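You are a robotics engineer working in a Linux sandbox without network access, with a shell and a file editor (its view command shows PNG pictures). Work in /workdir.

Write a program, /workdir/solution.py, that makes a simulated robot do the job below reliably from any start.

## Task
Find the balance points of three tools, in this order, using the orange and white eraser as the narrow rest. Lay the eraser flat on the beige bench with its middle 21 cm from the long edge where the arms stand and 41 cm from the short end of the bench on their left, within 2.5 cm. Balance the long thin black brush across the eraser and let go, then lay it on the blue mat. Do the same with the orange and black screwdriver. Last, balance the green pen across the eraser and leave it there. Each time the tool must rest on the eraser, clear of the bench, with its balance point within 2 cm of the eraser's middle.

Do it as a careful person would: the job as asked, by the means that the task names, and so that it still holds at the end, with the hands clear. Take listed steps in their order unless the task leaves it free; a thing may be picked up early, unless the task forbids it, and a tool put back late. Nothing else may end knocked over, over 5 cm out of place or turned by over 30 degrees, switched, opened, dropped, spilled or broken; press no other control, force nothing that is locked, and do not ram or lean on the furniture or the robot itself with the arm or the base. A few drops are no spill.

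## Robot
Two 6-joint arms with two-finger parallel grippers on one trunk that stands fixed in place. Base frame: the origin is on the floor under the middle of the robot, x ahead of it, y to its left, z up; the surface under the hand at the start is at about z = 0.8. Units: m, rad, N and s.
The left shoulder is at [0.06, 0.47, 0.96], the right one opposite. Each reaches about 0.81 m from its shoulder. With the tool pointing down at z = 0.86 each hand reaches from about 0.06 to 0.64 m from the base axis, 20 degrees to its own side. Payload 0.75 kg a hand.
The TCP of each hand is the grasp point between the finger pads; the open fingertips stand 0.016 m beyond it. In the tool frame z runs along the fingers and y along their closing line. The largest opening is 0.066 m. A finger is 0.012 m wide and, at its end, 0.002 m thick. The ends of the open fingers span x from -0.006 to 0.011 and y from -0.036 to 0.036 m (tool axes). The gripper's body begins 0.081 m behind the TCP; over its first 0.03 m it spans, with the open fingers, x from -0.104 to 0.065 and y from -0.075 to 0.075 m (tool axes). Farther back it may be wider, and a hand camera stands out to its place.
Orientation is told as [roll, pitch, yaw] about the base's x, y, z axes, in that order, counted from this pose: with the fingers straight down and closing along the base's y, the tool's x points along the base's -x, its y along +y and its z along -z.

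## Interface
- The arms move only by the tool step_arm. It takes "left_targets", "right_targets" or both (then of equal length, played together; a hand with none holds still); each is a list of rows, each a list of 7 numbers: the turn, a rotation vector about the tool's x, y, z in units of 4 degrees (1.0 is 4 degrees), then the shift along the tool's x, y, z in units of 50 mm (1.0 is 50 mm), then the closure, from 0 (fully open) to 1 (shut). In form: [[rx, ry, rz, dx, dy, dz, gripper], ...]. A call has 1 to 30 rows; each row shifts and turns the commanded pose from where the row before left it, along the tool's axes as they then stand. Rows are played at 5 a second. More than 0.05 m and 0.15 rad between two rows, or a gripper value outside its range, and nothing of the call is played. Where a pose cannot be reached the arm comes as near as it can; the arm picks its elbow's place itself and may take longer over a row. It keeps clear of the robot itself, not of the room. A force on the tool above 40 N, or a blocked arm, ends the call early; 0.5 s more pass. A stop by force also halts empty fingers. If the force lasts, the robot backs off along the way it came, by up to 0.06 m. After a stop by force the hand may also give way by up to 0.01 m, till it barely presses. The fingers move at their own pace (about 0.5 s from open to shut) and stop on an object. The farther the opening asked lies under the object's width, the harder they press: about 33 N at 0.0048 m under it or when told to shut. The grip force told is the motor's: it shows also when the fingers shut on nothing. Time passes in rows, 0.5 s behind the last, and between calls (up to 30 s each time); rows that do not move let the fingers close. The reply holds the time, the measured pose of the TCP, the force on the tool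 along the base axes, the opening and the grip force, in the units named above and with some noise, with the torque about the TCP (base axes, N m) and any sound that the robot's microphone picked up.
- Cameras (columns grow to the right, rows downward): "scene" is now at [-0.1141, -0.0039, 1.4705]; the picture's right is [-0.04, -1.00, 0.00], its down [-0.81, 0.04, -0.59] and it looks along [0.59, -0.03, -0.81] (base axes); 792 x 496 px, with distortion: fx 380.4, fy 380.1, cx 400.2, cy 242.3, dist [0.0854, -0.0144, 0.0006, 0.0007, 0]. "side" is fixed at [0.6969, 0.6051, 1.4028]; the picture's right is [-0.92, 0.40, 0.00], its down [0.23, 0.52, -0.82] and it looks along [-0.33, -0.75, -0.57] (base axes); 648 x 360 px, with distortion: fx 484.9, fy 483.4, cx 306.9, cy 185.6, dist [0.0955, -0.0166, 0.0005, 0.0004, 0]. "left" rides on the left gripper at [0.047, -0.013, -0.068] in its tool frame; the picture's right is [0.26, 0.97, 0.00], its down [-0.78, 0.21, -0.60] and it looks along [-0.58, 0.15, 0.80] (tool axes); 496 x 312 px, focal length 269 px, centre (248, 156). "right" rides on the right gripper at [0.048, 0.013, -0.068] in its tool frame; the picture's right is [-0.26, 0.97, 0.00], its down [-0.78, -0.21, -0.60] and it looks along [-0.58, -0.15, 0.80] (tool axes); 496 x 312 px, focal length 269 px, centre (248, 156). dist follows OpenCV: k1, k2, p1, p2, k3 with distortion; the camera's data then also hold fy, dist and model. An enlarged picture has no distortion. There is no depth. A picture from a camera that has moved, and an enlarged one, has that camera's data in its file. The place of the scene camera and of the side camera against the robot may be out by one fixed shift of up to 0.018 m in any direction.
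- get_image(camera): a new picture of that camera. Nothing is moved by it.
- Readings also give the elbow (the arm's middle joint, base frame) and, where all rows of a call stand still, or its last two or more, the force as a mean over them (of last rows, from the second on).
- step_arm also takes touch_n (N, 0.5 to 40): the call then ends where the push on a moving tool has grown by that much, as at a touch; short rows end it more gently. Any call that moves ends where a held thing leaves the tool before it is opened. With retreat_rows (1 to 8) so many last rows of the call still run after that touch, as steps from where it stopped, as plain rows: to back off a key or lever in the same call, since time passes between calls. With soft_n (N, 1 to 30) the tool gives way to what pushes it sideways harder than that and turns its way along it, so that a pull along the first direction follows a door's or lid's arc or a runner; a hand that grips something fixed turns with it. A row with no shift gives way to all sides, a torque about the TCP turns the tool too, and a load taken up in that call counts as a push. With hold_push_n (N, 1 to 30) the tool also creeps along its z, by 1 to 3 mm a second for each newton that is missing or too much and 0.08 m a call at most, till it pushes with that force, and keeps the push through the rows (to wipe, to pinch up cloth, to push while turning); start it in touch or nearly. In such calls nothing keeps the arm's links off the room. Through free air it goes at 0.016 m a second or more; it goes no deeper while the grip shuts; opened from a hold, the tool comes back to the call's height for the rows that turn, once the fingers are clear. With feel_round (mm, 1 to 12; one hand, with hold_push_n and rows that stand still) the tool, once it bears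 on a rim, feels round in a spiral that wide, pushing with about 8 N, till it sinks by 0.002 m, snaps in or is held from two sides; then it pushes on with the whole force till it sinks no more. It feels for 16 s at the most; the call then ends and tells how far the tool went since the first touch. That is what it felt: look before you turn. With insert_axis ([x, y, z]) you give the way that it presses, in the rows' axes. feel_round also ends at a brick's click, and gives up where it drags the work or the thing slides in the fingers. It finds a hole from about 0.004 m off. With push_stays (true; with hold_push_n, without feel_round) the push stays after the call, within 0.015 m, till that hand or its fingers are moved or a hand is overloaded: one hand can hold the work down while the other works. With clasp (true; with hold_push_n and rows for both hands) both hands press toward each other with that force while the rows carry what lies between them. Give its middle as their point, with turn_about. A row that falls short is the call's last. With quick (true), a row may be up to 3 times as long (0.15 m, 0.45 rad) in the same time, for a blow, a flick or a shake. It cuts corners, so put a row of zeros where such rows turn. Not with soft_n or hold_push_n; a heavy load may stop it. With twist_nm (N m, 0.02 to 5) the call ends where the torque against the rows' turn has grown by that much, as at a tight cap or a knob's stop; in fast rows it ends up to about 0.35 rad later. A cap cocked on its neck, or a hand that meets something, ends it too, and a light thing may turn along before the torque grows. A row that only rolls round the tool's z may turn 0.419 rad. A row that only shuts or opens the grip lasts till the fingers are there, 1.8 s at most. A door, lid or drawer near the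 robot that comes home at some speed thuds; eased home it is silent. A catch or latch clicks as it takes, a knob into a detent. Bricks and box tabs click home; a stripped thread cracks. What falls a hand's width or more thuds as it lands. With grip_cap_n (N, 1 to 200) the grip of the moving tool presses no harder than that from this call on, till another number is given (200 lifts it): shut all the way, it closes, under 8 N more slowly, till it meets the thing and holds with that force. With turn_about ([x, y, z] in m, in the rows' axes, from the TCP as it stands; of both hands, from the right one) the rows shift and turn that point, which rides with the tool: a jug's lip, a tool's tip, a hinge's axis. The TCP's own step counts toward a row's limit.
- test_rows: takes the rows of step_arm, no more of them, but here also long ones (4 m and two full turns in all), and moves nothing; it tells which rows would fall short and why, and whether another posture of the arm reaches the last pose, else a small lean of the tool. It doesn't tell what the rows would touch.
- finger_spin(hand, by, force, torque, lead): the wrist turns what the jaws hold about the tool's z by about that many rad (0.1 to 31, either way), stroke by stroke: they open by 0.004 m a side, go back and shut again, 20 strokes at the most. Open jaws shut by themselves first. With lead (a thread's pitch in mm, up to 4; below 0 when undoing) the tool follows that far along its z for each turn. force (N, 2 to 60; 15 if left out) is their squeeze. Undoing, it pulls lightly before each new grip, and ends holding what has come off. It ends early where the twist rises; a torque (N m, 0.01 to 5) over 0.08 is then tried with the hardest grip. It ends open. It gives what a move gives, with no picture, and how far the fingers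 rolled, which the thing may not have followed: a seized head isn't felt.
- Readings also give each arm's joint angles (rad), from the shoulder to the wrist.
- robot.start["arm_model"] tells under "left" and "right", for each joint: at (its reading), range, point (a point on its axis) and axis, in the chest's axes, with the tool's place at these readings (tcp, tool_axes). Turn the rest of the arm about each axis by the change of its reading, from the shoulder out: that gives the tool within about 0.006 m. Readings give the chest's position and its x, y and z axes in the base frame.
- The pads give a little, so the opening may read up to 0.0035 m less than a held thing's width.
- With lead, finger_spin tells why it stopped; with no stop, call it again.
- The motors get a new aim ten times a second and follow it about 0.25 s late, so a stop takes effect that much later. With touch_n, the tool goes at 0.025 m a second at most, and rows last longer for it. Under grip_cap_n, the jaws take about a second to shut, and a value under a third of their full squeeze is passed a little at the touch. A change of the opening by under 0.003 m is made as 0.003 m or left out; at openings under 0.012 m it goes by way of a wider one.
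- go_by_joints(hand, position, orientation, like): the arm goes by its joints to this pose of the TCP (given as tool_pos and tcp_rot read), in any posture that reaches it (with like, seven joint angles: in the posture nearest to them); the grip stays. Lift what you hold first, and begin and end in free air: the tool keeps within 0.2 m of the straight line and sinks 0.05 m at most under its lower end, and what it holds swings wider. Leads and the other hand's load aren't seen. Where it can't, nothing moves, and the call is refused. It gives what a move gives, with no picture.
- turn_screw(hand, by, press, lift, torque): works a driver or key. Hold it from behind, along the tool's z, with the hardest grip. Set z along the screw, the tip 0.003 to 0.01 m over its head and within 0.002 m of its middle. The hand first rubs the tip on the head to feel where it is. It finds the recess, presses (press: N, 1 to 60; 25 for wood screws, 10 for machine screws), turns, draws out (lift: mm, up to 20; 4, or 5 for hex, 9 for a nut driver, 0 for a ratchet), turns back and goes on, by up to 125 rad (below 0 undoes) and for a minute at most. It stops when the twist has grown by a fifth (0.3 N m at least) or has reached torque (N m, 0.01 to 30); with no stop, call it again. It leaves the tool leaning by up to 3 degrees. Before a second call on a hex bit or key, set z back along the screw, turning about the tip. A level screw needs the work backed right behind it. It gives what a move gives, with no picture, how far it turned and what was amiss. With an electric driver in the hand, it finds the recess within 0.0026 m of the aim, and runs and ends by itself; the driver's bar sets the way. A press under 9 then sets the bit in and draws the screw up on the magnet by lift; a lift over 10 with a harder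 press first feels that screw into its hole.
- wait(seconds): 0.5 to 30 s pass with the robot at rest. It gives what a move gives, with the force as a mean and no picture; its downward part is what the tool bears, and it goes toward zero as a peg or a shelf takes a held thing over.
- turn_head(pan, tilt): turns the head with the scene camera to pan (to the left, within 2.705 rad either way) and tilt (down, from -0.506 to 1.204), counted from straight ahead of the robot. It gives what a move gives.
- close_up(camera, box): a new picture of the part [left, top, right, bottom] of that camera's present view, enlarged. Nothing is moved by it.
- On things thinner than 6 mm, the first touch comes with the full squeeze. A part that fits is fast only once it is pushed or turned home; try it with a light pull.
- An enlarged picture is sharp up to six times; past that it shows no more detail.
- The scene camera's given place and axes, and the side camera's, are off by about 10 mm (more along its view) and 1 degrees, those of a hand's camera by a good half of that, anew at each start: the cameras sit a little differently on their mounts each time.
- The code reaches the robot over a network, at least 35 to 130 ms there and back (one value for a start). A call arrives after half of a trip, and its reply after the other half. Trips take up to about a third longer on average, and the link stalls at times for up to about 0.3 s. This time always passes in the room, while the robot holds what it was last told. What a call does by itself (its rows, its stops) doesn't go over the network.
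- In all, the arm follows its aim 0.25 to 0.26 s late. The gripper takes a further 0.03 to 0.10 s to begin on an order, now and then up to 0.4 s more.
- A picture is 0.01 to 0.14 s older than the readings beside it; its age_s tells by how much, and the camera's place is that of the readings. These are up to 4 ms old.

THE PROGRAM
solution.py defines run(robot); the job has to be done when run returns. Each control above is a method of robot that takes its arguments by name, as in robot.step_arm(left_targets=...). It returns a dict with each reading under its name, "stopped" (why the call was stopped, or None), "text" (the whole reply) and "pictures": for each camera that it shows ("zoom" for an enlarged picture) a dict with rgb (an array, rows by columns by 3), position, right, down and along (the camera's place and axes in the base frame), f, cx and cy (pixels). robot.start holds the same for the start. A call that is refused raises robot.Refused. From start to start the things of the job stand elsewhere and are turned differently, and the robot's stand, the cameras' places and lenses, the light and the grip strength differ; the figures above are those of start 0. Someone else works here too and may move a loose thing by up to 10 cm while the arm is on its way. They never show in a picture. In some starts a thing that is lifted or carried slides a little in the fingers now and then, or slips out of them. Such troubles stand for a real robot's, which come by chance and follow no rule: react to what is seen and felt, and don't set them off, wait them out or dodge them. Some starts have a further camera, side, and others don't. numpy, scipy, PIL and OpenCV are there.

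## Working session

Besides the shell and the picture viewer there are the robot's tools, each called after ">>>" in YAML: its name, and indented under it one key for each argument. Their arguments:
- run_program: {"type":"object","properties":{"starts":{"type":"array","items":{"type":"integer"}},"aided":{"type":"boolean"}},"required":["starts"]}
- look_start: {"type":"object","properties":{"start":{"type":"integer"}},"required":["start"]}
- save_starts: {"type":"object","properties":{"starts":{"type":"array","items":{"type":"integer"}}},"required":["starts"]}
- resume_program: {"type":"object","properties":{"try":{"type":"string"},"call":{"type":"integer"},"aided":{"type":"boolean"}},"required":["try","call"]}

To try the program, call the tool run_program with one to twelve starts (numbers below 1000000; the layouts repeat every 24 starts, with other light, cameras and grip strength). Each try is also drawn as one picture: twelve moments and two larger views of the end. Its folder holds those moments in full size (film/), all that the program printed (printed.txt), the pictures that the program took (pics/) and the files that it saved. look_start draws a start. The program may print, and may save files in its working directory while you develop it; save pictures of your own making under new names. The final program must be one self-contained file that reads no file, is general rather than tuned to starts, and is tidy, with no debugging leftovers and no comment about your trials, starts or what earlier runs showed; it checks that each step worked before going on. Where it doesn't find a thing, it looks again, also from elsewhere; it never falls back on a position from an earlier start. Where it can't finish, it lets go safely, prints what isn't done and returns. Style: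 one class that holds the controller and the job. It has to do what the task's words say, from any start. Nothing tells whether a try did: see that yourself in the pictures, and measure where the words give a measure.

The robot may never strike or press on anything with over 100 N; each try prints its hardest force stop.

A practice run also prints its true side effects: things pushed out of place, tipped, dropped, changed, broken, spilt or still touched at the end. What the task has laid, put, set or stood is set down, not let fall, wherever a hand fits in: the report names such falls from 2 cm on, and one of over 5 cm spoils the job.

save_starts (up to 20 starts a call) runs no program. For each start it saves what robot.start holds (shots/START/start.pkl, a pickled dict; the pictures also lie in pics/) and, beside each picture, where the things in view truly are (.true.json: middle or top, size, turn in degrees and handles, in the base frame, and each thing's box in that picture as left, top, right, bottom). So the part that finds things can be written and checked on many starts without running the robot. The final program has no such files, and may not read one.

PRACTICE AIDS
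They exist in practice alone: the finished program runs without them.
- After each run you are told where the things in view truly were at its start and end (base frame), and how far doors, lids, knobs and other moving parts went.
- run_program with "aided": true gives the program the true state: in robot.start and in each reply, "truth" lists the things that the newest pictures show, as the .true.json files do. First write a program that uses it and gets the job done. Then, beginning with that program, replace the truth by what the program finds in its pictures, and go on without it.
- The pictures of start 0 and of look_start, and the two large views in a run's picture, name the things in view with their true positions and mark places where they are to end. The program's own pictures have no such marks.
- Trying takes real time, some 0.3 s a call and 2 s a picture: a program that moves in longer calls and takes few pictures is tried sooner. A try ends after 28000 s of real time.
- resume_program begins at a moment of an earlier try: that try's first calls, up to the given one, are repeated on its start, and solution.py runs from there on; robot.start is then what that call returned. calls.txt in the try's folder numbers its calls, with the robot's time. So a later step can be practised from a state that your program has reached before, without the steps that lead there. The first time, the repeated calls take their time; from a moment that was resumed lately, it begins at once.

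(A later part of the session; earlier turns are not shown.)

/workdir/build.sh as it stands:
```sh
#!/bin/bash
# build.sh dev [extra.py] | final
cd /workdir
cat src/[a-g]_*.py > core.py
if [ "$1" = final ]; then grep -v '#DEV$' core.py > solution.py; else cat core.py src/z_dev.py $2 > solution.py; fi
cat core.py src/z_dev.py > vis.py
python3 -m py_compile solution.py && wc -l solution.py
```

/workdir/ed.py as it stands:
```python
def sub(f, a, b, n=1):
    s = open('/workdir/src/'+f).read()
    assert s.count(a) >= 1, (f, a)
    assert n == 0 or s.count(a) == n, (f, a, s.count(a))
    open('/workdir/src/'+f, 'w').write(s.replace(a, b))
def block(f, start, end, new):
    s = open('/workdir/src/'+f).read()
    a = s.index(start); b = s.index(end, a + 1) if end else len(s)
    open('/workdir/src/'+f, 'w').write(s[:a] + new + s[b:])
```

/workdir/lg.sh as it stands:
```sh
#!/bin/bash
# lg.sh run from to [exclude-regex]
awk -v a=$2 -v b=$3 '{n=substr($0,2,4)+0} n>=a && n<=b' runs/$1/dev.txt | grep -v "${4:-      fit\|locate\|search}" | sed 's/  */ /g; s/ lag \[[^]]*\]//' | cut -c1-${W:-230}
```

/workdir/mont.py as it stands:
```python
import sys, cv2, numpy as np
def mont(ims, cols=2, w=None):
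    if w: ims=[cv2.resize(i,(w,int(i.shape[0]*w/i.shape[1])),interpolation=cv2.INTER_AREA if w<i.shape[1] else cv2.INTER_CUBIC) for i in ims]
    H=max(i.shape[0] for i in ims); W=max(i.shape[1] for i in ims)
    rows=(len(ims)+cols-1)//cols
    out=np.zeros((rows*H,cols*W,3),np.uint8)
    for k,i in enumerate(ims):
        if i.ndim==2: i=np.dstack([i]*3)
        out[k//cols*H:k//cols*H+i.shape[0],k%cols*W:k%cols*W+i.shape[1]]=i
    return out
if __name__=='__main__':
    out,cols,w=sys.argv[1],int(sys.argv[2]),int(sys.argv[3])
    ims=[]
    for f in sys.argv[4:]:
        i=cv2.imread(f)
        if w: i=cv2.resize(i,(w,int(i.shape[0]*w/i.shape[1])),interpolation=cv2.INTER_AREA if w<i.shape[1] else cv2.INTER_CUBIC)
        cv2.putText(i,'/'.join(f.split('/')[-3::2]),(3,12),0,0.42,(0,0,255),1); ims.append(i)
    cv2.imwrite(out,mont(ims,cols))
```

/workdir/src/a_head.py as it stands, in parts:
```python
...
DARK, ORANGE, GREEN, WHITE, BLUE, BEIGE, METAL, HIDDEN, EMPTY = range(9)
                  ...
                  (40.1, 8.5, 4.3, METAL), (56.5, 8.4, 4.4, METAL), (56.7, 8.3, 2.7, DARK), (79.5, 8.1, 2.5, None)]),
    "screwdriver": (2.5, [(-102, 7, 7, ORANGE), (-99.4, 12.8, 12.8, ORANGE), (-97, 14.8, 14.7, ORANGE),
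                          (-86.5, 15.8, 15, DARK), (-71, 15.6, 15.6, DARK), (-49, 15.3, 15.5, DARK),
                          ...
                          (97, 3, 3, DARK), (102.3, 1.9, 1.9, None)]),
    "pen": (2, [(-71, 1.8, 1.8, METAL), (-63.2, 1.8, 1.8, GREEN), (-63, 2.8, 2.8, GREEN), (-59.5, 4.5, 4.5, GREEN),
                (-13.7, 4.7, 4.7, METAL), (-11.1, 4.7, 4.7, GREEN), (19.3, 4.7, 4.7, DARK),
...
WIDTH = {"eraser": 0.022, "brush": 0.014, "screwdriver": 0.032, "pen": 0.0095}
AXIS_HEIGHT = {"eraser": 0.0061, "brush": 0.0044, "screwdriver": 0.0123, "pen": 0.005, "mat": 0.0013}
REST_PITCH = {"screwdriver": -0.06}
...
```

```bash
cd /workdir && cp -r src src_010 && python3 - <<'E'
from ed import *
block('a_head.py','    "screwdriver": (2.5,','    "pen": (2,','''    "screwdriver": (2, [(-102, 6.6, 6.6, ORANGE), (-98.9, 13.3, 13.3, ORANGE), (-95.2, 16.1, 16.1, ORANGE),
                        (-86, 16.4, 16.4, DARK), (-48.3, 16.3, 16.3, DARK), (-39.5, 15.5, 15.5, DARK),
                        (-25, 12.7, 12.7, ORANGE), (-18.1, 12.3, 12.3, ORANGE), (-7.8, 13.5, 13.5, ORANGE),
                        (-3.6, 12.4, 12.4, ORANGE), (-1.4, 10, 10, ORANGE), (-1.3, 2.8, 2.8, METAL),
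                        (45, 2.8, 2.8, METAL), (86.5, 2.9, 2.9, DARK), (98.9, 2.8, 2.8, DARK),
                        (102.3, 1, 1, None)]),
''')
sub('a_head.py','"screwdriver": 0.0123','"screwdriver": 0.0127')
E
./build.sh dev; for s in 6 1; do echo == $s; cat runs/010_start$s/printed.txt; done; grep -n "MISSED" runs/010_start*/dev.txt | cut -c1-200
```

```text
1425 solution.py
== 6
Setback: the eraser isn't where it was.
The brush balances -1 mm from its middle toward its tip.
BAL brush True under 12.1 pitch 0.2 eraser at [-2.4 -0.3] true [-2.  0.] tilt 0 [0.812, 0.821]
The screwdriver balances -17 mm from its middle toward its tip.
BAL screwdriver True under 15.0 pitch 1.4 eraser at [-18.3  -7.8] true [-14.8  -4.8] tilt 4 [0.805, 0.85]
The pen balances +0 mm from its middle toward its tip.
BAL pen True under 12.6 pitch 0.0 eraser at [ 0.5 -1.6] true [0. 0.] tilt 0 [0.812, 0.822]
Done: the brush and the screwdriver lie on the mat, and the pen is balanced.
== 1
The brush balances -1 mm from its middle toward its tip.
BAL brush True under 12.1 pitch -0.0 eraser at [-0.3 -0.9] true [0. 0.] tilt 0 [0.812, 0.821]
Setback: the screwdriver isn't where it was.
The screwdriver balances -17 mm from its middle toward its tip.
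BAL screwdriver True under 8.8 pitch 0.1 eraser at [-16.3  -1.6] true [-14.9  -2.8] tilt 4 [0.805, 0.85]
The pen balances +0 mm from its middle toward its tip.
BAL pen True under 12.7 pitch -0.3 eraser at [0.4 0.9] true [0. 3.] tilt 0 [0.812, 0.822]
Done: the brush and the screwdriver lie on the mat, and the pen is balanced.
runs/010_start1/dev.txt:148:[ 63    67]   look right MISSED brush [368.1   8.6 804.5] h-179.9 p0.1 ERR [ 8.1 -1.4  0.5] h0.1 tilt 0 [0.8, 0.809]
runs/010_start1/dev.txt:183:[ 81    86]   look right MISSED eraser [ 427.6 -152.1  806. ] h-179.7 p0.1 ERR [ 8.6 -2.1 -0. ] h0.3 tilt 0 [0.8, 0.812]
runs/010_start1/dev.txt:204:[ 84    88]   look right MISSED eraser [ 427.4 -151.8  806. ] h-179.6 p0.2 ERR [ 8.4 -1.8 -0. ] h0.4 tilt 0 [0.8, 0.812]
runs/010_start1/dev.txt:305:[119   126]   look scene MISSED brush [ 642.  -140.3  825.2] h-162.3 p2.6 ERR [8.  0.7 0.2] h0.7 tilt 3 [0.816, 0.834] inhand [-18.9  -0.1  25.5] [ -0.1 -30.5]
runs/010_start1/dev.txt:340:[142   154]   look left MISSED screwdriver [405.7 246.5 813.2] h179.7 p-3.6 ERR [85.7 24.5 -1.8] h0.7 tilt 0 [0.8, 0.831]
runs/010_start1/dev.txt:344:[143   154]   look scene MISSED screwdriver [405.7 246.5 813.2] h179.7 p-3.6 ERR [85.7 24.5 -1.8] h0.7 tilt 0 [0.8, 0.831]
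runs/010_start1/dev.txt:359:[150   163]   look scene MISSED screwdriver [405.4 246.6 813.2] h179.8 p-3.6 ERR [85.4 24.6 -1.8] h0.8 tilt 0 [0.8, 0.831]
runs/010_start1/dev.txt:521:[213   233]   look right MISSED eraser [ 424.3 -148.5  806.6] h-179.8 p0.5 ERR [5.3 1.5 0.6] h0.2 tilt 0 [0.8, 0.812]
runs/010_start1/dev.txt:546:[218   236]   look right MISSED eraser [ 424.2 -148.7  806.6] h-179.7 p0.5 ERR [5.2 1.3 0.6] h0.3 tilt 0 [0.8, 0.812]
runs/010_start1/dev.txt:742:[294   321]   look right MISSED eraser [ 423.3 -148.8  806.7] h-179.6 p0.4 ERR [5.3 2.2 0.7] h0.4 tilt 0 [0.8, 0.812]
runs/010_start1/dev.txt:765:[300   326]   look right MISSED eraser [ 423.3 -148.7  806.7] h-179.7 p0.4 ERR [5.3 2.3 0.7] h0.3 tilt 0 [0.8, 0.812]
runs/010_start11/dev.txt:237:[122   130]   look scene MISSED brush [276.  154.8 823.2] h178.7 p-0.9 ERR [-4.  -4.2  3.2] h-1.3 tilt 0 [0.816, 0.825] inhand [-9.1 -0.6 11.8] [ 1.3 -8.9]
runs/010_start11/dev.txt:323:[166   183]   look right MISSED eraser [ 424.5 -103.1  805.6] h180.0 p0.1 ERR [ 5.5 -3.1 -0.4] h-0.0 tilt 0 [0.8, 0.812]
runs/010_start11/dev.txt:345:[172   188]   look right MISSED eraser [ 424.5 -103.1  805.6] h-180.0 p0.1 ERR [ 5.5 -3.1 -0.4] h0.0 tilt 0 [0.8, 0.812]
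runs/010_start11/dev.txt:615:[291   322]   look right MISSED eraser [ 424.7 -103.8  805.8] h179.8 p0.2 ERR [ 5.7 -3.8 -0.2] h-0.2 tilt 0 [0.8, 0.812]
runs/010_start11/dev.txt:642:[296   326]   look right MISSED eraser [ 424.6 -103.9  805.8] h179.8 p0.2 ERR [ 5.6 -3.9 -0.2] h-0.2 tilt 0 [0.8, 0.812]
runs/010_start11/dev.txt:827:[370   402]   look scene MISSED pen [ 414.7 -264.3  819. ] h179.5 p0.0 ERR [ 4.7 -5.3 -0. ] h-0.5 tilt 0 [0.813, 0.824] inhand [-20.5  -0.   11. ] [-0.3 -0.1]
runs/010_start11/dev.txt:865:[380   415]   look right MISSED eraser [ 424.  -103.7  805.9] h180.0 p0.2 ERR [ 5.  -4.7 -0.1] h-0.0 tilt 0 [0.8, 0.812]
runs/010_start4/dev.txt:88:[ 38    38]   look scene MISSED eraser [397.6 -37.8 821. ] h-179.7 p0.2 ERR [3.6 1.2 1. ] h-0.7 tilt 0 [0.815, 0.826] inhand [-11.3   0.   14.4] [ -0.7 -10.2]
runs/010_start4/dev.txt:97:[ 42    42]   look scene MISSED eraser [ 427.3 -197.2  821.7] h-179.8 p0.1 ERR [ 3.3  0.8 -0.3] h0.2 tilt 0 [0.816, 0.828] inhand [-11.3   0.1  14.3] [ -0.7 -10.2]
runs/010_start4/dev.txt:168:[ 83    85]   look scene MISSED brush [442.8  66.3 819.4] h179.6 p1.1 ERR [-15.2   2.3   1.4] h-0.4 tilt 0 [0.813, 0.823] inhand [-3.8  0.2 13.3] [  0.4 -10.8]
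runs/010_start4/dev.txt:259:[127   134]   look right MISSED eraser [ 422.  -197.9  805.9] h-180.0 p0.2 ERR [ 2.   2.1 -0.1] h0.0 tilt 0 [0.8, 0.812]
runs/010_start4/dev.txt:278:[130   136]   look right MISSED eraser [ 421.5 -197.9  805.9] h179.9 p0.2 ERR [ 1.5  2.1 -0.1] h-0.1 tilt 0 [0.8, 0.812]
runs/010_start4/dev.txt:552:[254   266]   look right MISSED eraser [ 420.7 -198.1  805.9] h180.0 p0.3 ERR [ 0.7  1.9 -0.1] h-0.0 tilt 0 [0.8, 0.812]
runs/010_start4/dev.txt:577:[260   271]   look right MISSED eraser [ 420.7 -197.9  805.9] h-179.8 p0.3 ERR [ 0.7  2.1 -0.1] h0.2 tilt 0 [0.8, 0.812]
runs/010_start4/dev.txt:758:[339   348]   look scene MISSED pen [ 302.5 -305.9  820.5] h180.0 p0.3 ERR [ 0.5  1.1 -0.5] h-0.0 tilt 0 [0.816, 0.826] inhand [-21.2   0.   11.3] [-0.5  0.2]
runs/010_start4/dev.txt:784:[345   356]   look right MISSED eraser [ 419.6 -198.7  805.9] h179.9 p0.4 ERR [-0.4  2.3 -0.1] h-0.1 tilt 0 [0.8, 0.812]
runs/010_start5/dev.txt:149:[ 77    77]   look scene MISSED eraser [286.2 -75.6 821.3] h179.2 p-0.8 ERR [ 8.2 -6.6  1.3] h-0.8 tilt 0 [0.814, 0.826] inhand [ 2.3 -0.4 12.1] [0.1 0.8]
runs/010_start5/dev.txt:234:[122   120]   look scene MISSED brush [311.1  21.8 819.7] h-179.7 p-0.1 ERR [ 9.1 -6.2 -0.3] h-0.7 tilt 0 [0.815, 0.824] inhand [-22.5   0.   18.4] [-0.8 -9.9]
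runs/010_start5/dev.txt:247:[125   127]   look right MISSED eraser [ 428.1 -104.9  805.8] h179.5 p0.1 ERR [ 8.1 -7.9 -0.2] h-0.5 tilt 0 [0.8, 0.812]
runs/010_start5/dev.txt:271:[131   132]   look right MISSED eraser [ 427.8 -105.   805.8] h179.4 p0.1 ERR [ 7.8 -8.  -0.2] h-0.6 tilt 0 [0.8, 0.812]
runs/010_start5/dev.txt:539:[248   258]   look right MISSED eraser [ 422.4 -100.7  806.2] h-179.9 p0.2 ERR [ 2.4 -3.7  0.2] h0.1 tilt 0 [0.8, 0.812]
runs/010_start5/dev.txt:563:[255   264]   look right MISSED eraser [ 422.4 -100.6  806.2] h-179.9 p0.2 ERR [ 2.4 -3.6  0.2] h0.1 tilt 0 [0.8, 0.812]
runs/010_start5/dev.txt:858:[364   377]   look right MISSED eraser [422.4 -99.3 806.2] h-180.0 p0.2 ERR [ 3.4 -3.3  0.2] h0.0 tilt 0 [0.8, 0.812]
runs/010_start5/dev.txt:880:[367   380]   look right MISSED eraser [422.5 -99.3 806.2] h-179.9 p0.3 ERR [ 3.5 -3.3  0.2] h0.1 tilt 0 [0.8, 0.812]
runs/010_start6/dev.txt:68:[ 22    25]   look right MISSED eraser [260.9 -29.8 805.9] h-179.6 p0.2 ERR [-11.1 -47.8  -0.1] h-3.6 tilt 0 [0.8, 0.812]
runs/010_start6/dev.txt:73:[ 23    25]   look scene MISSED eraser [260.9 -29.8 805.9] h-179.6 p0.2 ERR [-11.1 -47.8  -0.1] h-3.6 tilt 0 [0.8, 0.812]
runs/010_start6/dev.txt:145:[ 54    59]   look scene MISSED eraser [274.7  18.  820.3] h-176.0 p0.3 ERR [1.7 0.  0.3] h0.0 tilt 0 [0.814, 0.826] inhand [-13.4  -0.1  10.6] [-0.3  0. ]
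runs/010_start6/dev.txt:153:[ 58    64]   look scene MISSED eraser [ 423.3 -148.4  823.2] h-179.4 p-0.1 ERR [ 2.3 -0.4  1.2] h-0.4 tilt 0 [0.816, 0.828] inhand [-13.5  -0.1  10.6] [-0.3  0. ]
runs/010_start6/dev.txt:216:[ 97   102]   look scene MISSED brush [368.3  57.1 819. ] h179.9 p-0.4 ERR [0.3 1.1 1. ] h0.9 tilt 0 [0.813, 0.823] inhand [-18.   -0.1  26.1] [  0.4 -23.4]
runs/010_start6/dev.txt:227:[100   108]   look right MISSED eraser [ 421.7 -149.5  805.9] h-179.5 p0.2 ERR [ 0.7  0.5 -0.1] h0.5 tilt 0 [0.8, 0.812]
runs/010_start6/dev.txt:245:[103   110]   look right MISSED eraser [ 421.9 -149.6  805.9] h-179.4 p0.2 ERR [ 0.9  0.4 -0.1] h0.6 tilt 0 [0.8, 0.812]
runs/010_start6/dev.txt:503:[213   230]   look right MISSED eraser [ 421.9 -150.3  806.1] h-179.7 p0.3 ERR [ 0.9 -0.3  0.1] h0.3 tilt 0 [0.8, 0.812]
runs/010_start6/dev.txt:528:[216   232]   look right MISSED eraser [ 421.7 -150.3  806.1] h-179.6 p0.3 ERR [ 0.7 -0.3  0.1] h0.4 tilt 0 [0.8, 0.812]
runs/010_start6/dev.txt:715:[292   310]   look right MISSED eraser [ 420.9 -150.3  806.2] h-179.7 p0.4 ERR [ 0.9 -0.3  0.2] h0.3 tilt 0 [0.8, 0.812]
runs/010_start6/dev.txt:739:[296   312]   look right MISSED eraser [ 420.9 -150.3  806.2] h-179.8 p0.4 ERR [ 0.9 -0.3  0.2] h0.2 tilt 0 [0.8, 0.812]
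runs/010_start9/dev.txt:84:[ 35    36]   look scene MISSED eraser [ 265.4 -111.4  820.5] h178.7 p-0.5 ERR [ 1.4 -6.4  0.5] h-1.3 tilt 0 [0.815, 0.826] inhand [ 3.6 -0.2 11.4] [0.3 0.8]
runs/010_start9/dev.txt:179:[ 89    90]   look scene MISSED brush [522.9  -8.1 817. ] h178.0 p-0.3 ERR [  0.9 -12.1   1. ] h-1.0 tilt 0 [0.811, 0.821] inhand [-16.9  -0.1  28.8] [ -0.1 -29.1]
runs/010_start9/dev.txt:539:[241   254]   look right MISSED eraser [ 415.9 -207.3  806.2] h179.4 p0.4 ERR [-4.1 -8.3  0.2] h-0.6 tilt 0 [0.8, 0.812]
runs/010_start9/dev.txt:561:[245   257]   look right MISSED eraser [ 415.9 -206.8  806.2] h179.5 p0.4 ERR [-4.1 -7.8  0.2] h-0.5 tilt 0 [0.8, 0.812]
runs/010_start9/dev.txt:570:[246   257]   look scene MISSED screwdriver [ 416.5 -190.2  828.5] h87.2 p-5.5 ERR [-2.5 -7.2 -4.5] h1.2 tilt 23 [0.809, 0.858] inhand [-40.8   0.6  17.9] [ 0.8 10.8]
runs/010_start9/dev.txt:740:[321   334]   look right MISSED eraser [ 415.3 -207.4  806.2] h-179.9 p0.4 ERR [-3.7 -7.4  0.2] h0.1 tilt 0 [0.8, 0.812]
runs/010_start9/dev.txt:757:[324   335]   look right MISSED eraser [ 415.2 -207.5  806.2] h179.9 p0.4 ERR [-3.8 -7.5  0.2] h-0.1 tilt 0 [0.8, 0.812]
```

```bash
cd /workdir && W=170 ./lg.sh 010_start6 21 30 xxx; W=170 ./lg.sh 010_start1 141 156 xxx; ls runs/010_start6/ov_02[23]* runs/010_start1/ov_14[23]* runs/010_start1/ov_150*; python3 mont.py /tmp/m.jpg 3 600 runs/010_start6/ov_02[23]* runs/010_start1/ov_14[23]* runs/010_start1/ov_150*
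```

```text
[ 22 25] search eraser 0.50 [-14.3 -47.9 0.2 0. 0. 0. ]
[ 22 25] fit right eraser 28/54 m318
[ 22 25] fit right eraser 52/52 m1
[ 22 25] fit right eraser 50/55 m9
[ 22 25] locate eraser [None, (52, 1.0, False)]
[ 22 25] look right MISSED eraser [260.9 -29.8 805.9] h-179.6 p0.2 ERR [-11.1 -47.8 -0.1] h-3.6 tilt 0 [0.8, 0.812]
[ 23 25] search eraser 0.57 [-12.3 -47.9 0.2 0. 0. 4. ]
[ 23 25] fit scene eraser 68/74 m0
[ 23 25] fit scene eraser 47/65 m1
[ 23 25] locate eraser [None, (65, 0.92, False)]
[ 23 25] look scene MISSED eraser [260.9 -29.8 805.9] h-179.6 p0.2 ERR [-11.1 -47.8 -0.1] h-3.6 tilt 0 [0.8, 0.812]
[ 23 25] SURVEY
[ 24 27] move right by [ 0. 0. 40.] err [-0.4 -0.6 -1.5] [0.2 0.2 0.1] tips 91.9 F[-1.0, -0.5, -8.4] w50.4
[ 25 28] move right by [ 0. -0. 11.8] err [ 0.9 -0. 0.5] [-0.2 0.1 0.1] tips 104.4 F[0.0, -0.2, -7.9] w50.4
[ 27 34] move right by [ -4.9 -523.2 128.4] err [-1.8 -0.2 -0.6] [ 0.4 -0.5 0.1] tips 233.1 F[-7.2, 4.4, -9.5] w66.0
[ 29 35] fit scene pen 173/205 m0
[ 29 35] search pen 0.68 [ 2. -0. -0. 0. 0. 0.]
[ 29 35] fit scene pen 174/206 m0
[ 29 35] fit scene pen 173/205 m0
[ 29 35] locate pen [(158, 0.84, False), (157, 0.84, False)]
[ 29 35] fit scene mat 34/35 m4
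[ 29 35] look scene pen [ 438.4 -348.5 805. ] h-179.9 p0.0 ERR [ 6.4 1.5 -0. ] h0.1 tilt 0 [0.8, 0.81]
[ 30 35] fit scene screwdriver 337/392 m0
[ 30 35] search screwdriver 0.81 [0. 0. 0. 0. 0. 0.]
[ 30 35] fit scene screwdriver 337/392 m0
[ 30 35] locate screwdriver [(310, 0.86, False), None]
[ 30 35] fit scene bench 124/126 m0
[ 30 35] fit scene brush 259/260 m0
[ 30 35] look scene screwdriver [332.1 200.3 812.9] h-179.9 p-3.7 ERR [-0.9 1.3 -2.1] h0.1 tilt 0 [0.8, 0.831]
[142 154] fit left left 150/150 m0
[142 154] search screwdriver 0.10 [-40.2 53.9 -1.6 0.5 0.1 -8. ]
[142 154] locate screwdriver [None, None]
[142 154] look left MISSED screwdriver [405.7 246.5 813.2] h179.7 p-3.6 ERR [85.7 24.5 -1.8] h0.7 tilt 0 [0.8, 0.831]
[143 154] search screwdriver 0.75 [81.7 24.3 5.5 0.3 0.1 -4. ]
[143 154] fit scene screwdriver 317/383 m1
[143 154] locate screwdriver [None, (284, 0.83, False)]
[143 154] look scene MISSED screwdriver [405.7 246.5 813.2] h179.7 p-3.6 ERR [85.7 24.5 -1.8] h0.7 tilt 0 [0.8, 0.831]
[143 154] SURVEY
[144 156] move left by [ 0. 0. 40.] err [ 0.9 1. -0.7] [-0. -0.1 -0.2] tips 100.0 F[0.2, -0.7, -7.8] w60.0
[145 157] move left by [ 0. -0. 3.5] err [-0.1 -0.5 -0.2] [-0.1 -0.1 0.1] tips 103.7 F[-13.7, 7.3, -2.5] w60.0
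[147 163] move left by [-186.4 223.3 130.4] err [ 0.3 -0.4 0.1] [ 0. -0.1 -0.1] tips 234.1 F[10.3, -1.3, 3.3] w66.0
[149 163] fit scene pen 161/224 m0
[149 163] search pen 0.67 [ 2. 0. -0. -0. 0. -4.]
[149 163] fit scene pen 161/224 m0
[149 163] fit scene pen 159/223 m0
[149 163] locate pen [(130, 0.72, False), (127, 0.71, False)]
[149 163] fit scene bench 92/93 m0
[149 163] look scene pen [ 285.7 -383.4 804.9] h179.8 p0.2 ERR [ 8.7 -2.4 -0.1] h-0.2 tilt 0 [0.8, 0.81]
[150 163] search screwdriver 0.71 [81.7 26.2 5.6 0. 0. 0. ]
[150 163] fit scene screwdriver 309/385 m1
[150 163] locate screwdriver [None, (271, 0.8, False)]
[150 163] look scene MISSED screwdriver [405.4 246.6 813.2] h179.8 p-3.6 ERR [85.4 24.6 -1.8] h0.8 tilt 0 [0.8, 0.831]
[151 163] fit scene brush 252/253 m0
[151 163] locate brush [(252, 1.0, False), None]
[151 163] fit scene mat 164/165 m2
[151 163] look scene brush [ 644. -138.6 807.7] h-161.6 p0.2 ERR [7. 0.4 0.7] h0.4 tilt 0 [0.803, 0.812]
[152 163] fit scene eraser 138/158 m2
[152 163] search eraser 0.89 [0. 0. 0. 0. 0. 0.]
[152 163] fit scene eraser 138/158 m2
[152 163] locate eraser [(128, 0.87, False), None]
[152 163] fit scene mat 60/68 m1
[152 163] look scene eraser [ 425.9 -150.7 806.7] h179.9 p0.4 ERR [ 6.9 -0.7 0.7] h-0.1 tilt 0 [0.8, 0.812]
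[153 163] fit scene mat 148/149 m3
[153 163] locate mat [(148, 0.99, False), None]
[153 163] fit scene eraser 60/60 m0
[153 163] fit scene brush 156/157 m0
[153 163] look scene mat [631.2 -99.5 801.1] h153.3 p-0.1 ERR [7.2 0.5 0.1] h0.3 tilt 0 [0.8, 0.803] (old)
[155 163] find screwdriver 0.64 [0.3 0.2]
[156 163] fit scene screwdriver 305/398 m0
[156 163] search screwdriver 0.74 [-2. 2. -0.1 0. 0. 0. ]
[156 163] fit scene screwdriver 304/396 m0
[156 163] fit scene screwdriver 301/394 m0
[156 163] locate screwdriver [(258, 0.77, False), (254, 0.76, False)]
[156 163] fit scene bench 111/112 m0
[156 163] look scene screwdriver [326.9 221.4 812.5] h178.3 p-3.5 ERR [ 6.9 -0.6 -2.5] h-0.7 tilt 0 [0.8, 0.831]
[156 163] fit scene bench 107/115 m0
[156 163] fit scene bench 91/95 m0
[156 163] bench [260.7 258.7 800.1] h0.1 p0.0 ERR [ 5.7 -1.3 0.1] h0.1 tilt 0 None
[156 163] plan screwdriver->eraser cost 14.5 left at [-79.8 0. 8.3] way 1.0 tilt 40 open 60 goal [ 426. -167.9 824.5] h-90 q [[1.0, -0.27, 1.7, 2.71], [0.73, -0.63, 0.78,
[156 163] plan screwdriver->bench cost 1.2 left at [-49. 0. 7.] way -1.0 tilt 0 open 60 goal [316.2 48.8 812.3] h90 q [[1.7, 0.06, 0.82, -0.71], [1.02, -0.03, 1.12, 0.52]
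runs/010_start1/ov_142_left.jpg
runs/010_start1/ov_143_scene.jpg
runs/010_start1/ov_150_scene.jpg
runs/010_start6/ov_022_right.jpg
runs/010_start6/ov_023_scene.jpg
```

View /tmp/m.jpg

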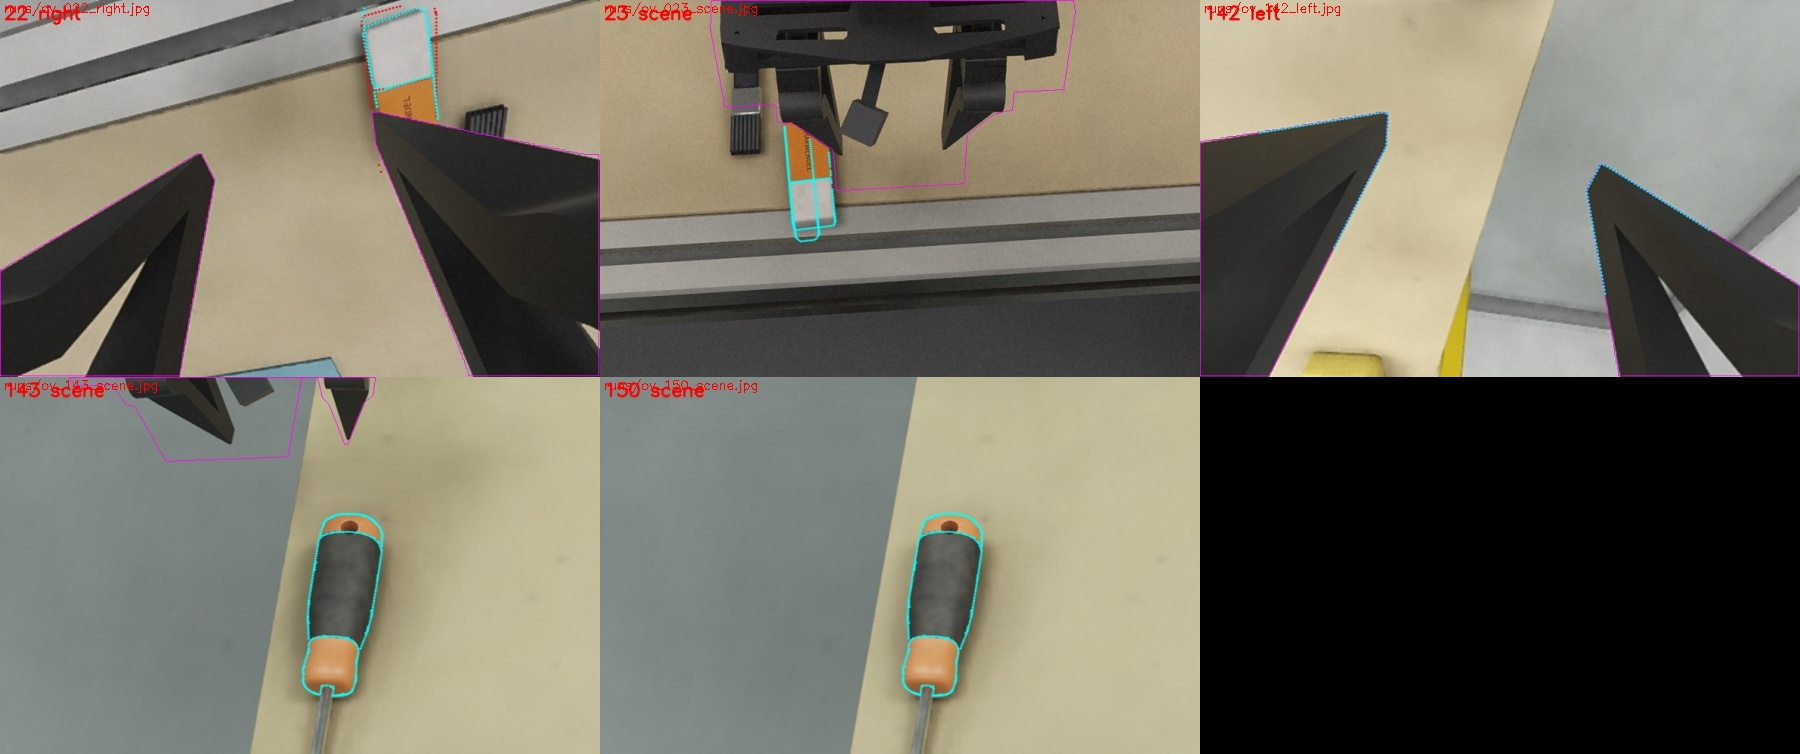

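>>> run_program:
  starts: [24,26,27,31,32,34]
  aided: true

```text
start 24: the program ran to its end; ended at 298 s after 259 calls; force stops 0; side effects: none; picture: runs/011_start24/film.png
truly, at the start (base frame, m): eraser middle [0.277, -0.063, 0.806], turned -180.0 degrees; test bench top [0.61, -0.55, 0.8], turned -180.0 degrees; flux brush middle [0.401, -0.018, 0.804], turned -180.0 degrees; rework mat top [0.662, -0.111, 0.802], turned 80.0 degrees; cross screwdriver middle [0.321, 0.198, 0.815], turned -180.0 degrees; pen middle [0.441, -0.23, 0.805], turned -180.0 degrees; rework mat middle [0.662, -0.111, 0.801], turned 80.0 degrees
truly, at the end (base frame, m): eraser middle [0.422, -0.1, 0.806], turned 179.0 degrees; test bench top [0.61, -0.55, 0.8], turned -180.0 degrees; flux brush middle [0.636, -0.082, 0.807], turned -144.0 degrees; rework mat top [0.662, -0.111, 0.802], turned 80.0 degrees; cross screwdriver middle [0.657, -0.14, 0.818], turned 35.0 degrees; pen middle [0.419, -0.099, 0.817], turned -90.0 degrees; near tester start button middle [0.502, -0.882, 0.931], slid to -0.0 (shut 0.0, open 0.004); small board tray middle [0.612, -0.475, 0.832], turned 180.0 degrees
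truly, parts that move: near tester start button slides from 0 (shut) to 4 (open) mm: -0 at the start, -0 to -0 on the way, -0 at the end; tray clamp air switch turns from 0 (shut) to 90 (open) degrees: 0 at the start, 0 to 0 on the way, 0 at the end
The brush balances -1 mm from its middle toward its tip.
BAL brush True under 11.7 pitch 0.0 eraser at [-1.4 -0.5] true [-1. -1.] tilt 0 [0.812, 0.821]
The screwdriver balances -17 mm from its middle toward its tip.
BAL screwdriver True under 7.0 pitch 0.7 eraser at [-15.8  -0.6] true [-15.   0.] tilt 4 [0.805, 0.85]
The pen balances +0 mm from its middle toward its tip.
BAL pen True under 11.9 pitch -0.6 eraser at [0.8 1.6] true [1. 3.] tilt 0 [0.812, 0.822]
Done: the brush and the screwdriver lie on the mat, and the pen is balanced.

start 26: the program ran to its end; ended at 347 s after 298 calls; force stops 0; side effects: none; picture: runs/011_start26/film.png
truly, at the start (base frame, m): eraser middle [0.393, 0.002, 0.806], turned 180.0 degrees; test bench top [0.61, -0.55, 0.8], turned 180.0 degrees; flux brush middle [0.445, 0.04, 0.804], turned 180.0 degrees; rework mat top [0.673, -0.186, 0.802], turned 8.0 degrees; cross screwdriver middle [0.325, 0.13, 0.815], turned 180.0 degrees; pen middle [0.432, -0.216, 0.805], turned 180.0 degrees; small board tray middle [0.612, -0.475, 0.832], turned 180.0 degrees; rework mat middle [0.673, -0.186, 0.801], turned 8.0 degrees
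truly, at the end (base frame, m): eraser middle [0.419, -0.099, 0.806], turned -179.0 degrees; test bench top [0.61, -0.55, 0.8], turned 180.0 degrees; flux brush middle [0.642, -0.179, 0.807], turned 23.0 degrees; rework mat top [0.675, -0.185, 0.802], turned 8.0 degrees; cross screwdriver middle [0.671, -0.236, 0.818], turned 23.0 degrees; pen middle [0.417, -0.097, 0.817], turned -89.0 degrees; near tester start button middle [0.502, -0.882, 0.931], slid to -0.0 (shut 0.0, open 0.004); small board tray middle [0.612, -0.475, 0.832], turned 180.0 degrees
truly, parts that move: tray clamp air switch turns from 0 (shut) to 90 (open) degrees: 0 at the start, 0 to 0 on the way, 0 at the end; main switch turns from 0 (shut) to 90 (open) degrees: 90 at the start, 90 to 90 on the way, 90 at the end; near tester start button slides from 0 (shut) to 4 (open) mm: -0 at the start, -0 to -0 on the way, -0 at the end
The brush balances -1 mm from its middle toward its tip.
BAL brush True under 12.3 pitch -0.0 eraser at [-1.6 -0.3] true [0. 0.] tilt 0 [0.812, 0.821]
The screwdriver balances -17 mm from its middle toward its tip.
BAL screwdriver True under 6.8 pitch 0.7 eraser at [-15.8  -2.4] true [-15.   -1.7] tilt 4 [0.805, 0.85]
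The pen balances +0 mm from its middle toward its tip.
BAL pen True under 12.7 pitch -0.1 eraser at [ 2.3 -0.1] true [2. 2.] tilt 0 [0.812, 0.822]
Done: the brush and the screwdriver lie on the mat, and the pen is balanced.

start 27: the program ran to its end; ended at 320 s after 279 calls; force stops 0; side effects: none; picture: runs/011_start27/film.png
truly, at the start (base frame, m): eraser middle [0.368, -0.057, 0.806], turned -180.0 degrees; test bench top [0.61, -0.55, 0.8], turned -180.0 degrees; flux brush middle [0.306, 0.007, 0.804], turned -180.0 degrees; rework mat top [0.584, -0.167, 0.802], turned -87.0 degrees; cross screwdriver middle [0.442, 0.086, 0.815], turned -180.0 degrees; pen middle [0.396, -0.323, 0.805], turned -180.0 degrees; rework mat middle [0.584, -0.167, 0.801], turned -87.0 degrees; small board tray middle [0.612, -0.475, 0.832], turned 180.0 degrees
truly, at the end (base frame, m): eraser middle [0.418, -0.098, 0.806], turned 180.0 degrees; test bench top [0.61, -0.55, 0.8], turned -180.0 degrees; flux brush middle [0.619, -0.195, 0.807], turned -117.0 degrees; rework mat top [0.584, -0.167, 0.802], turned -87.0 degrees; cross screwdriver middle [0.512, -0.17, 0.818], turned 93.0 degrees; pen middle [0.415, -0.098, 0.817], turned -90.0 degrees; near tester start button middle [0.502, -0.882, 0.931], slid to -0.0 (shut 0.0, open 0.004); small board tray middle [0.612, -0.475, 0.832], turned 180.0 degrees
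truly, parts that move: near tester start button slides from 0 (shut) to 4 (open) mm: -0 at the start, -0 to -0 on the way, -0 at the end; tray clamp air switch turns from 0 (shut) to 90 (open) degrees: 0 at the start, 0 to 0 on the way, 0 at the end; main switch turns from 0 (shut) to 90 (open) degrees: 90 at the start, 90 to 90 on the way, 90 at the end
The brush balances -1 mm from its middle toward its tip.
BAL brush True under 12.0 pitch 0.4 eraser at [ 0.2 -1.4] true [ 1. -1.] tilt 0 [0.812, 0.821]
The screwdriver balances -17 mm from its middle toward its tip.
BAL screwdriver True under 8.2 pitch -0.4 eraser at [-17.2  -0.9] true [-16.  -1.] tilt 3 [0.806, 0.849]
The pen balances +0 mm from its middle toward its tip.
BAL pen True under 12.2 pitch -0.2 eraser at [-0.   1.8] true [0. 3.] tilt 0 [0.812, 0.822]
Done: the brush and the screwdriver lie on the mat, and the pen is balanced.

start 31: the program ran to its end; ended at 309 s after 273 calls; force stops 0; side effects: none; picture: runs/011_start31/film.png
truly, at the start (base frame, m): eraser middle [0.251, 0.009, 0.806], turned 180.0 degrees; test bench top [0.61, -0.55, 0.8], turned 180.0 degrees; flux brush middle [0.279, -0.043, 0.804], turned 180.0 degrees; rework mat top [0.624, -0.127, 0.802], turned 113.0 degrees; cross screwdriver middle [0.523, 0.19, 0.815], turned 180.0 degrees; pen middle [0.299, -0.336, 0.805], turned 180.0 degrees; rework mat middle [0.624, -0.127, 0.801], turned 113.0 degrees; small board tray middle [0.612, -0.475, 0.832], turned 180.0 degrees
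truly, at the end (base frame, m): eraser middle [0.42, -0.1, 0.806], turned 180.0 degrees; test bench top [0.61, -0.55, 0.8], turned 180.0 degrees; flux brush middle [0.662, -0.209, 0.807], turned -142.0 degrees; rework mat top [0.624, -0.127, 0.802], turned 114.0 degrees; cross screwdriver middle [0.613, -0.099, 0.818], turned 69.0 degrees; pen middle [0.416, -0.098, 0.817], turned -90.0 degrees; small board tray middle [0.612, -0.475, 0.832], turned 180.0 degrees; near tester start button middle [0.502, -0.882, 0.931], slid to -0.0 (shut 0.0, open 0.004)
truly, parts that move: tray clamp air switch turns from 0 (shut) to 90 (open) degrees: 0 at the start, 0 to 0 on the way, 0 at the end; main switch turns from 0 (shut) to 90 (open) degrees: 90 at the start, 90 to 90 on the way, 90 at the end; spray bottle trigger turns from 0 (shut) to 20 (open) degrees: -0 at the start, -0 to -0 on the way, -0 at the end; near tester start button slides from 0 (shut) to 4 (open) mm: -0 at the start, -0 to -0 on the way, -0 at the end
The brush balances -1 mm from its middle toward its tip.
BAL brush True under 11.2 pitch 0.7 eraser at [-0.6  0.8] true [0. 1.] tilt 0 [0.812, 0.821]
The screwdriver balances -17 mm from its middle toward its tip.
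BAL screwdriver True under 7.8 pitch 0.0 eraser at [-16.8  -1.5] true [-17.  -2.] tilt 4 [0.806, 0.849]
The pen balances +0 mm from its middle toward its tip.
BAL pen True under 11.8 pitch -0.2 eraser at [2.3 1.7] true [2. 4.] tilt 0 [0.812, 0.822]
Done: the brush and the screwdriver lie on the mat, and the pen is balanced.

start 32: the program ran to its end; ended at 378 s after 298 calls; force stops 0; side effects: none; picture: runs/011_start32/film.png
truly, at the start (base frame, m): eraser middle [0.235, -0.065, 0.806], turned 180.0 degrees; test bench top [0.61, -0.55, 0.8], turned 180.0 degrees; flux brush middle [0.523, 0.048, 0.804], turned 180.0 degrees; rework mat top [0.747, -0.129, 0.802], turned 84.0 degrees; cross screwdriver middle [0.375, 0.134, 0.815], turned 180.0 degrees; pen middle [0.289, -0.286, 0.805], turned 180.0 degrees
truly, at the end (base frame, m): eraser middle [0.419, -0.098, 0.806], turned -180.0 degrees; test bench top [0.61, -0.55, 0.8], turned 180.0 degrees; flux brush middle [0.73, -0.199, 0.807], turned 24.0 degrees; rework mat top [0.747, -0.13, 0.802], turned 84.0 degrees; cross screwdriver middle [0.745, -0.138, 0.818], turned 24.0 degrees; pen middle [0.417, -0.097, 0.817], turned -90.0 degrees; small board tray middle [0.612, -0.475, 0.832], turned 180.0 degrees; near tester start button middle [0.502, -0.882, 0.931], slid to -0.0 (shut 0.0, open 0.004)
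truly, parts that move: near tester start button slides from 0 (shut) to 4 (open) mm: -0 at the start, -0 to -0 on the way, -0 at the end; tray clamp air switch turns from 0 (shut) to 90 (open) degrees: 0 at the start, 0 to 0 on the way, 0 at the end; main switch turns from 0 (shut) to 90 (open) degrees: 90 at the start, 90 to 90 on the way, 90 at the end
Setback: the brush isn't where it was.
The brush balances -1 mm from its middle toward its tip.
BAL brush True under 11.9 pitch -0.1 eraser at [-3.  -1.7] true [-2. -2.] tilt 0 [0.812, 0.821]
The screwdriver balances -17 mm from its middle toward its tip.
BAL screwdriver True under 8.7 pitch -1.0 eraser at [-18.3  -0.5] true [-18.   -0.7] tilt 3 [0.807, 0.848]
The pen balances +0 mm from its middle toward its tip.
BAL pen True under 12.5 pitch -0.0 eraser at [1.2 0.6] true [1. 2.] tilt 0 [0.812, 0.822]
Done: the brush and the screwdriver lie on the mat, and the pen is balanced.

start 34: the program ran to its end; ended at 301 s after 261 calls; force stops 0; side effects: none; picture: runs/011_start34/film.png
truly, at the start (base frame, m): eraser middle [0.37, 0.101, 0.806], turned 180.0 degrees; test bench top [0.61, -0.45, 0.8], turned 180.0 degrees; flux brush middle [0.333, 0.266, 0.804], turned 180.0 degrees; rework mat top [0.614, 0.103, 0.802], turned -89.0 degrees; cross screwdriver middle [0.458, 0.351, 0.815], turned 180.0 degrees; pen middle [0.304, -0.222, 0.805], turned 180.0 degrees; rework mat middle [0.614, 0.103, 0.801], turned -89.0 degrees
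truly, at the end (base frame, m): eraser middle [0.417, 0.001, 0.806], turned 179.0 degrees; test bench top [0.61, -0.45, 0.8], turned 180.0 degrees; flux brush middle [0.594, 0.071, 0.807], turned 137.0 degrees; rework mat top [0.614, 0.102, 0.802], turned -89.0 degrees; cross screwdriver middle [0.602, 0.142, 0.818], turned 137.0 degrees; pen middle [0.411, -0.001, 0.816], turned -90.0 degrees; near tester start button middle [0.502, -0.782, 0.931], slid to -0.0 (shut 0.0, open 0.004); near tester reset button middle [0.502, -0.828, 0.931], slid to -0.0 (shut 0.0, open 0.004); near tester power switch middle [0.566, -0.773, 0.936], turned to 90.0 degrees (shut 0.0, open 90.0)
truly, parts that move: near tester start button slides from 0 (shut) to 4 (open) mm: -0 at the start, -0 to -0 on the way, -0 at the end; near tester reset button slides from 0 (shut) to 4 (open) mm: -0 at the start, -0 to -0 on the way, -0 at the end; near tester power switch turns from 0 (shut) to 90 (open) degrees: 90 at the start, 90 to 90 on the way, 90 at the end; spray bottle trigger turns from 0 (shut) to 20 (open) degrees: -0 at the start, -0 to -0 on the way, -0 at the end
Setback: the brush isn't where it was.
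The brush balances -1 mm from its middle toward its tip.
BAL brush True under 11.7 pitch 0.4 eraser at [-1.8  1.8] true [-1.  1.] tilt 0 [0.812, 0.821]
The screwdriver balances -17 mm from its middle toward its tip.
BAL screwdriver True under 8.6 pitch -0.7 eraser at [-18.6  -1. ] true [-18.   -1.3] tilt 3 [0.807, 0.848]
The pen balances +0 mm from its middle toward its tip.
BAL pen True under 12.4 pitch -0.3 eraser at [-1.5  4.2] true [-2.  6.] tilt 18 [0.81, 0.823]
Done: the brush and the screwdriver lie on the mat, and the pen is balanced.
```

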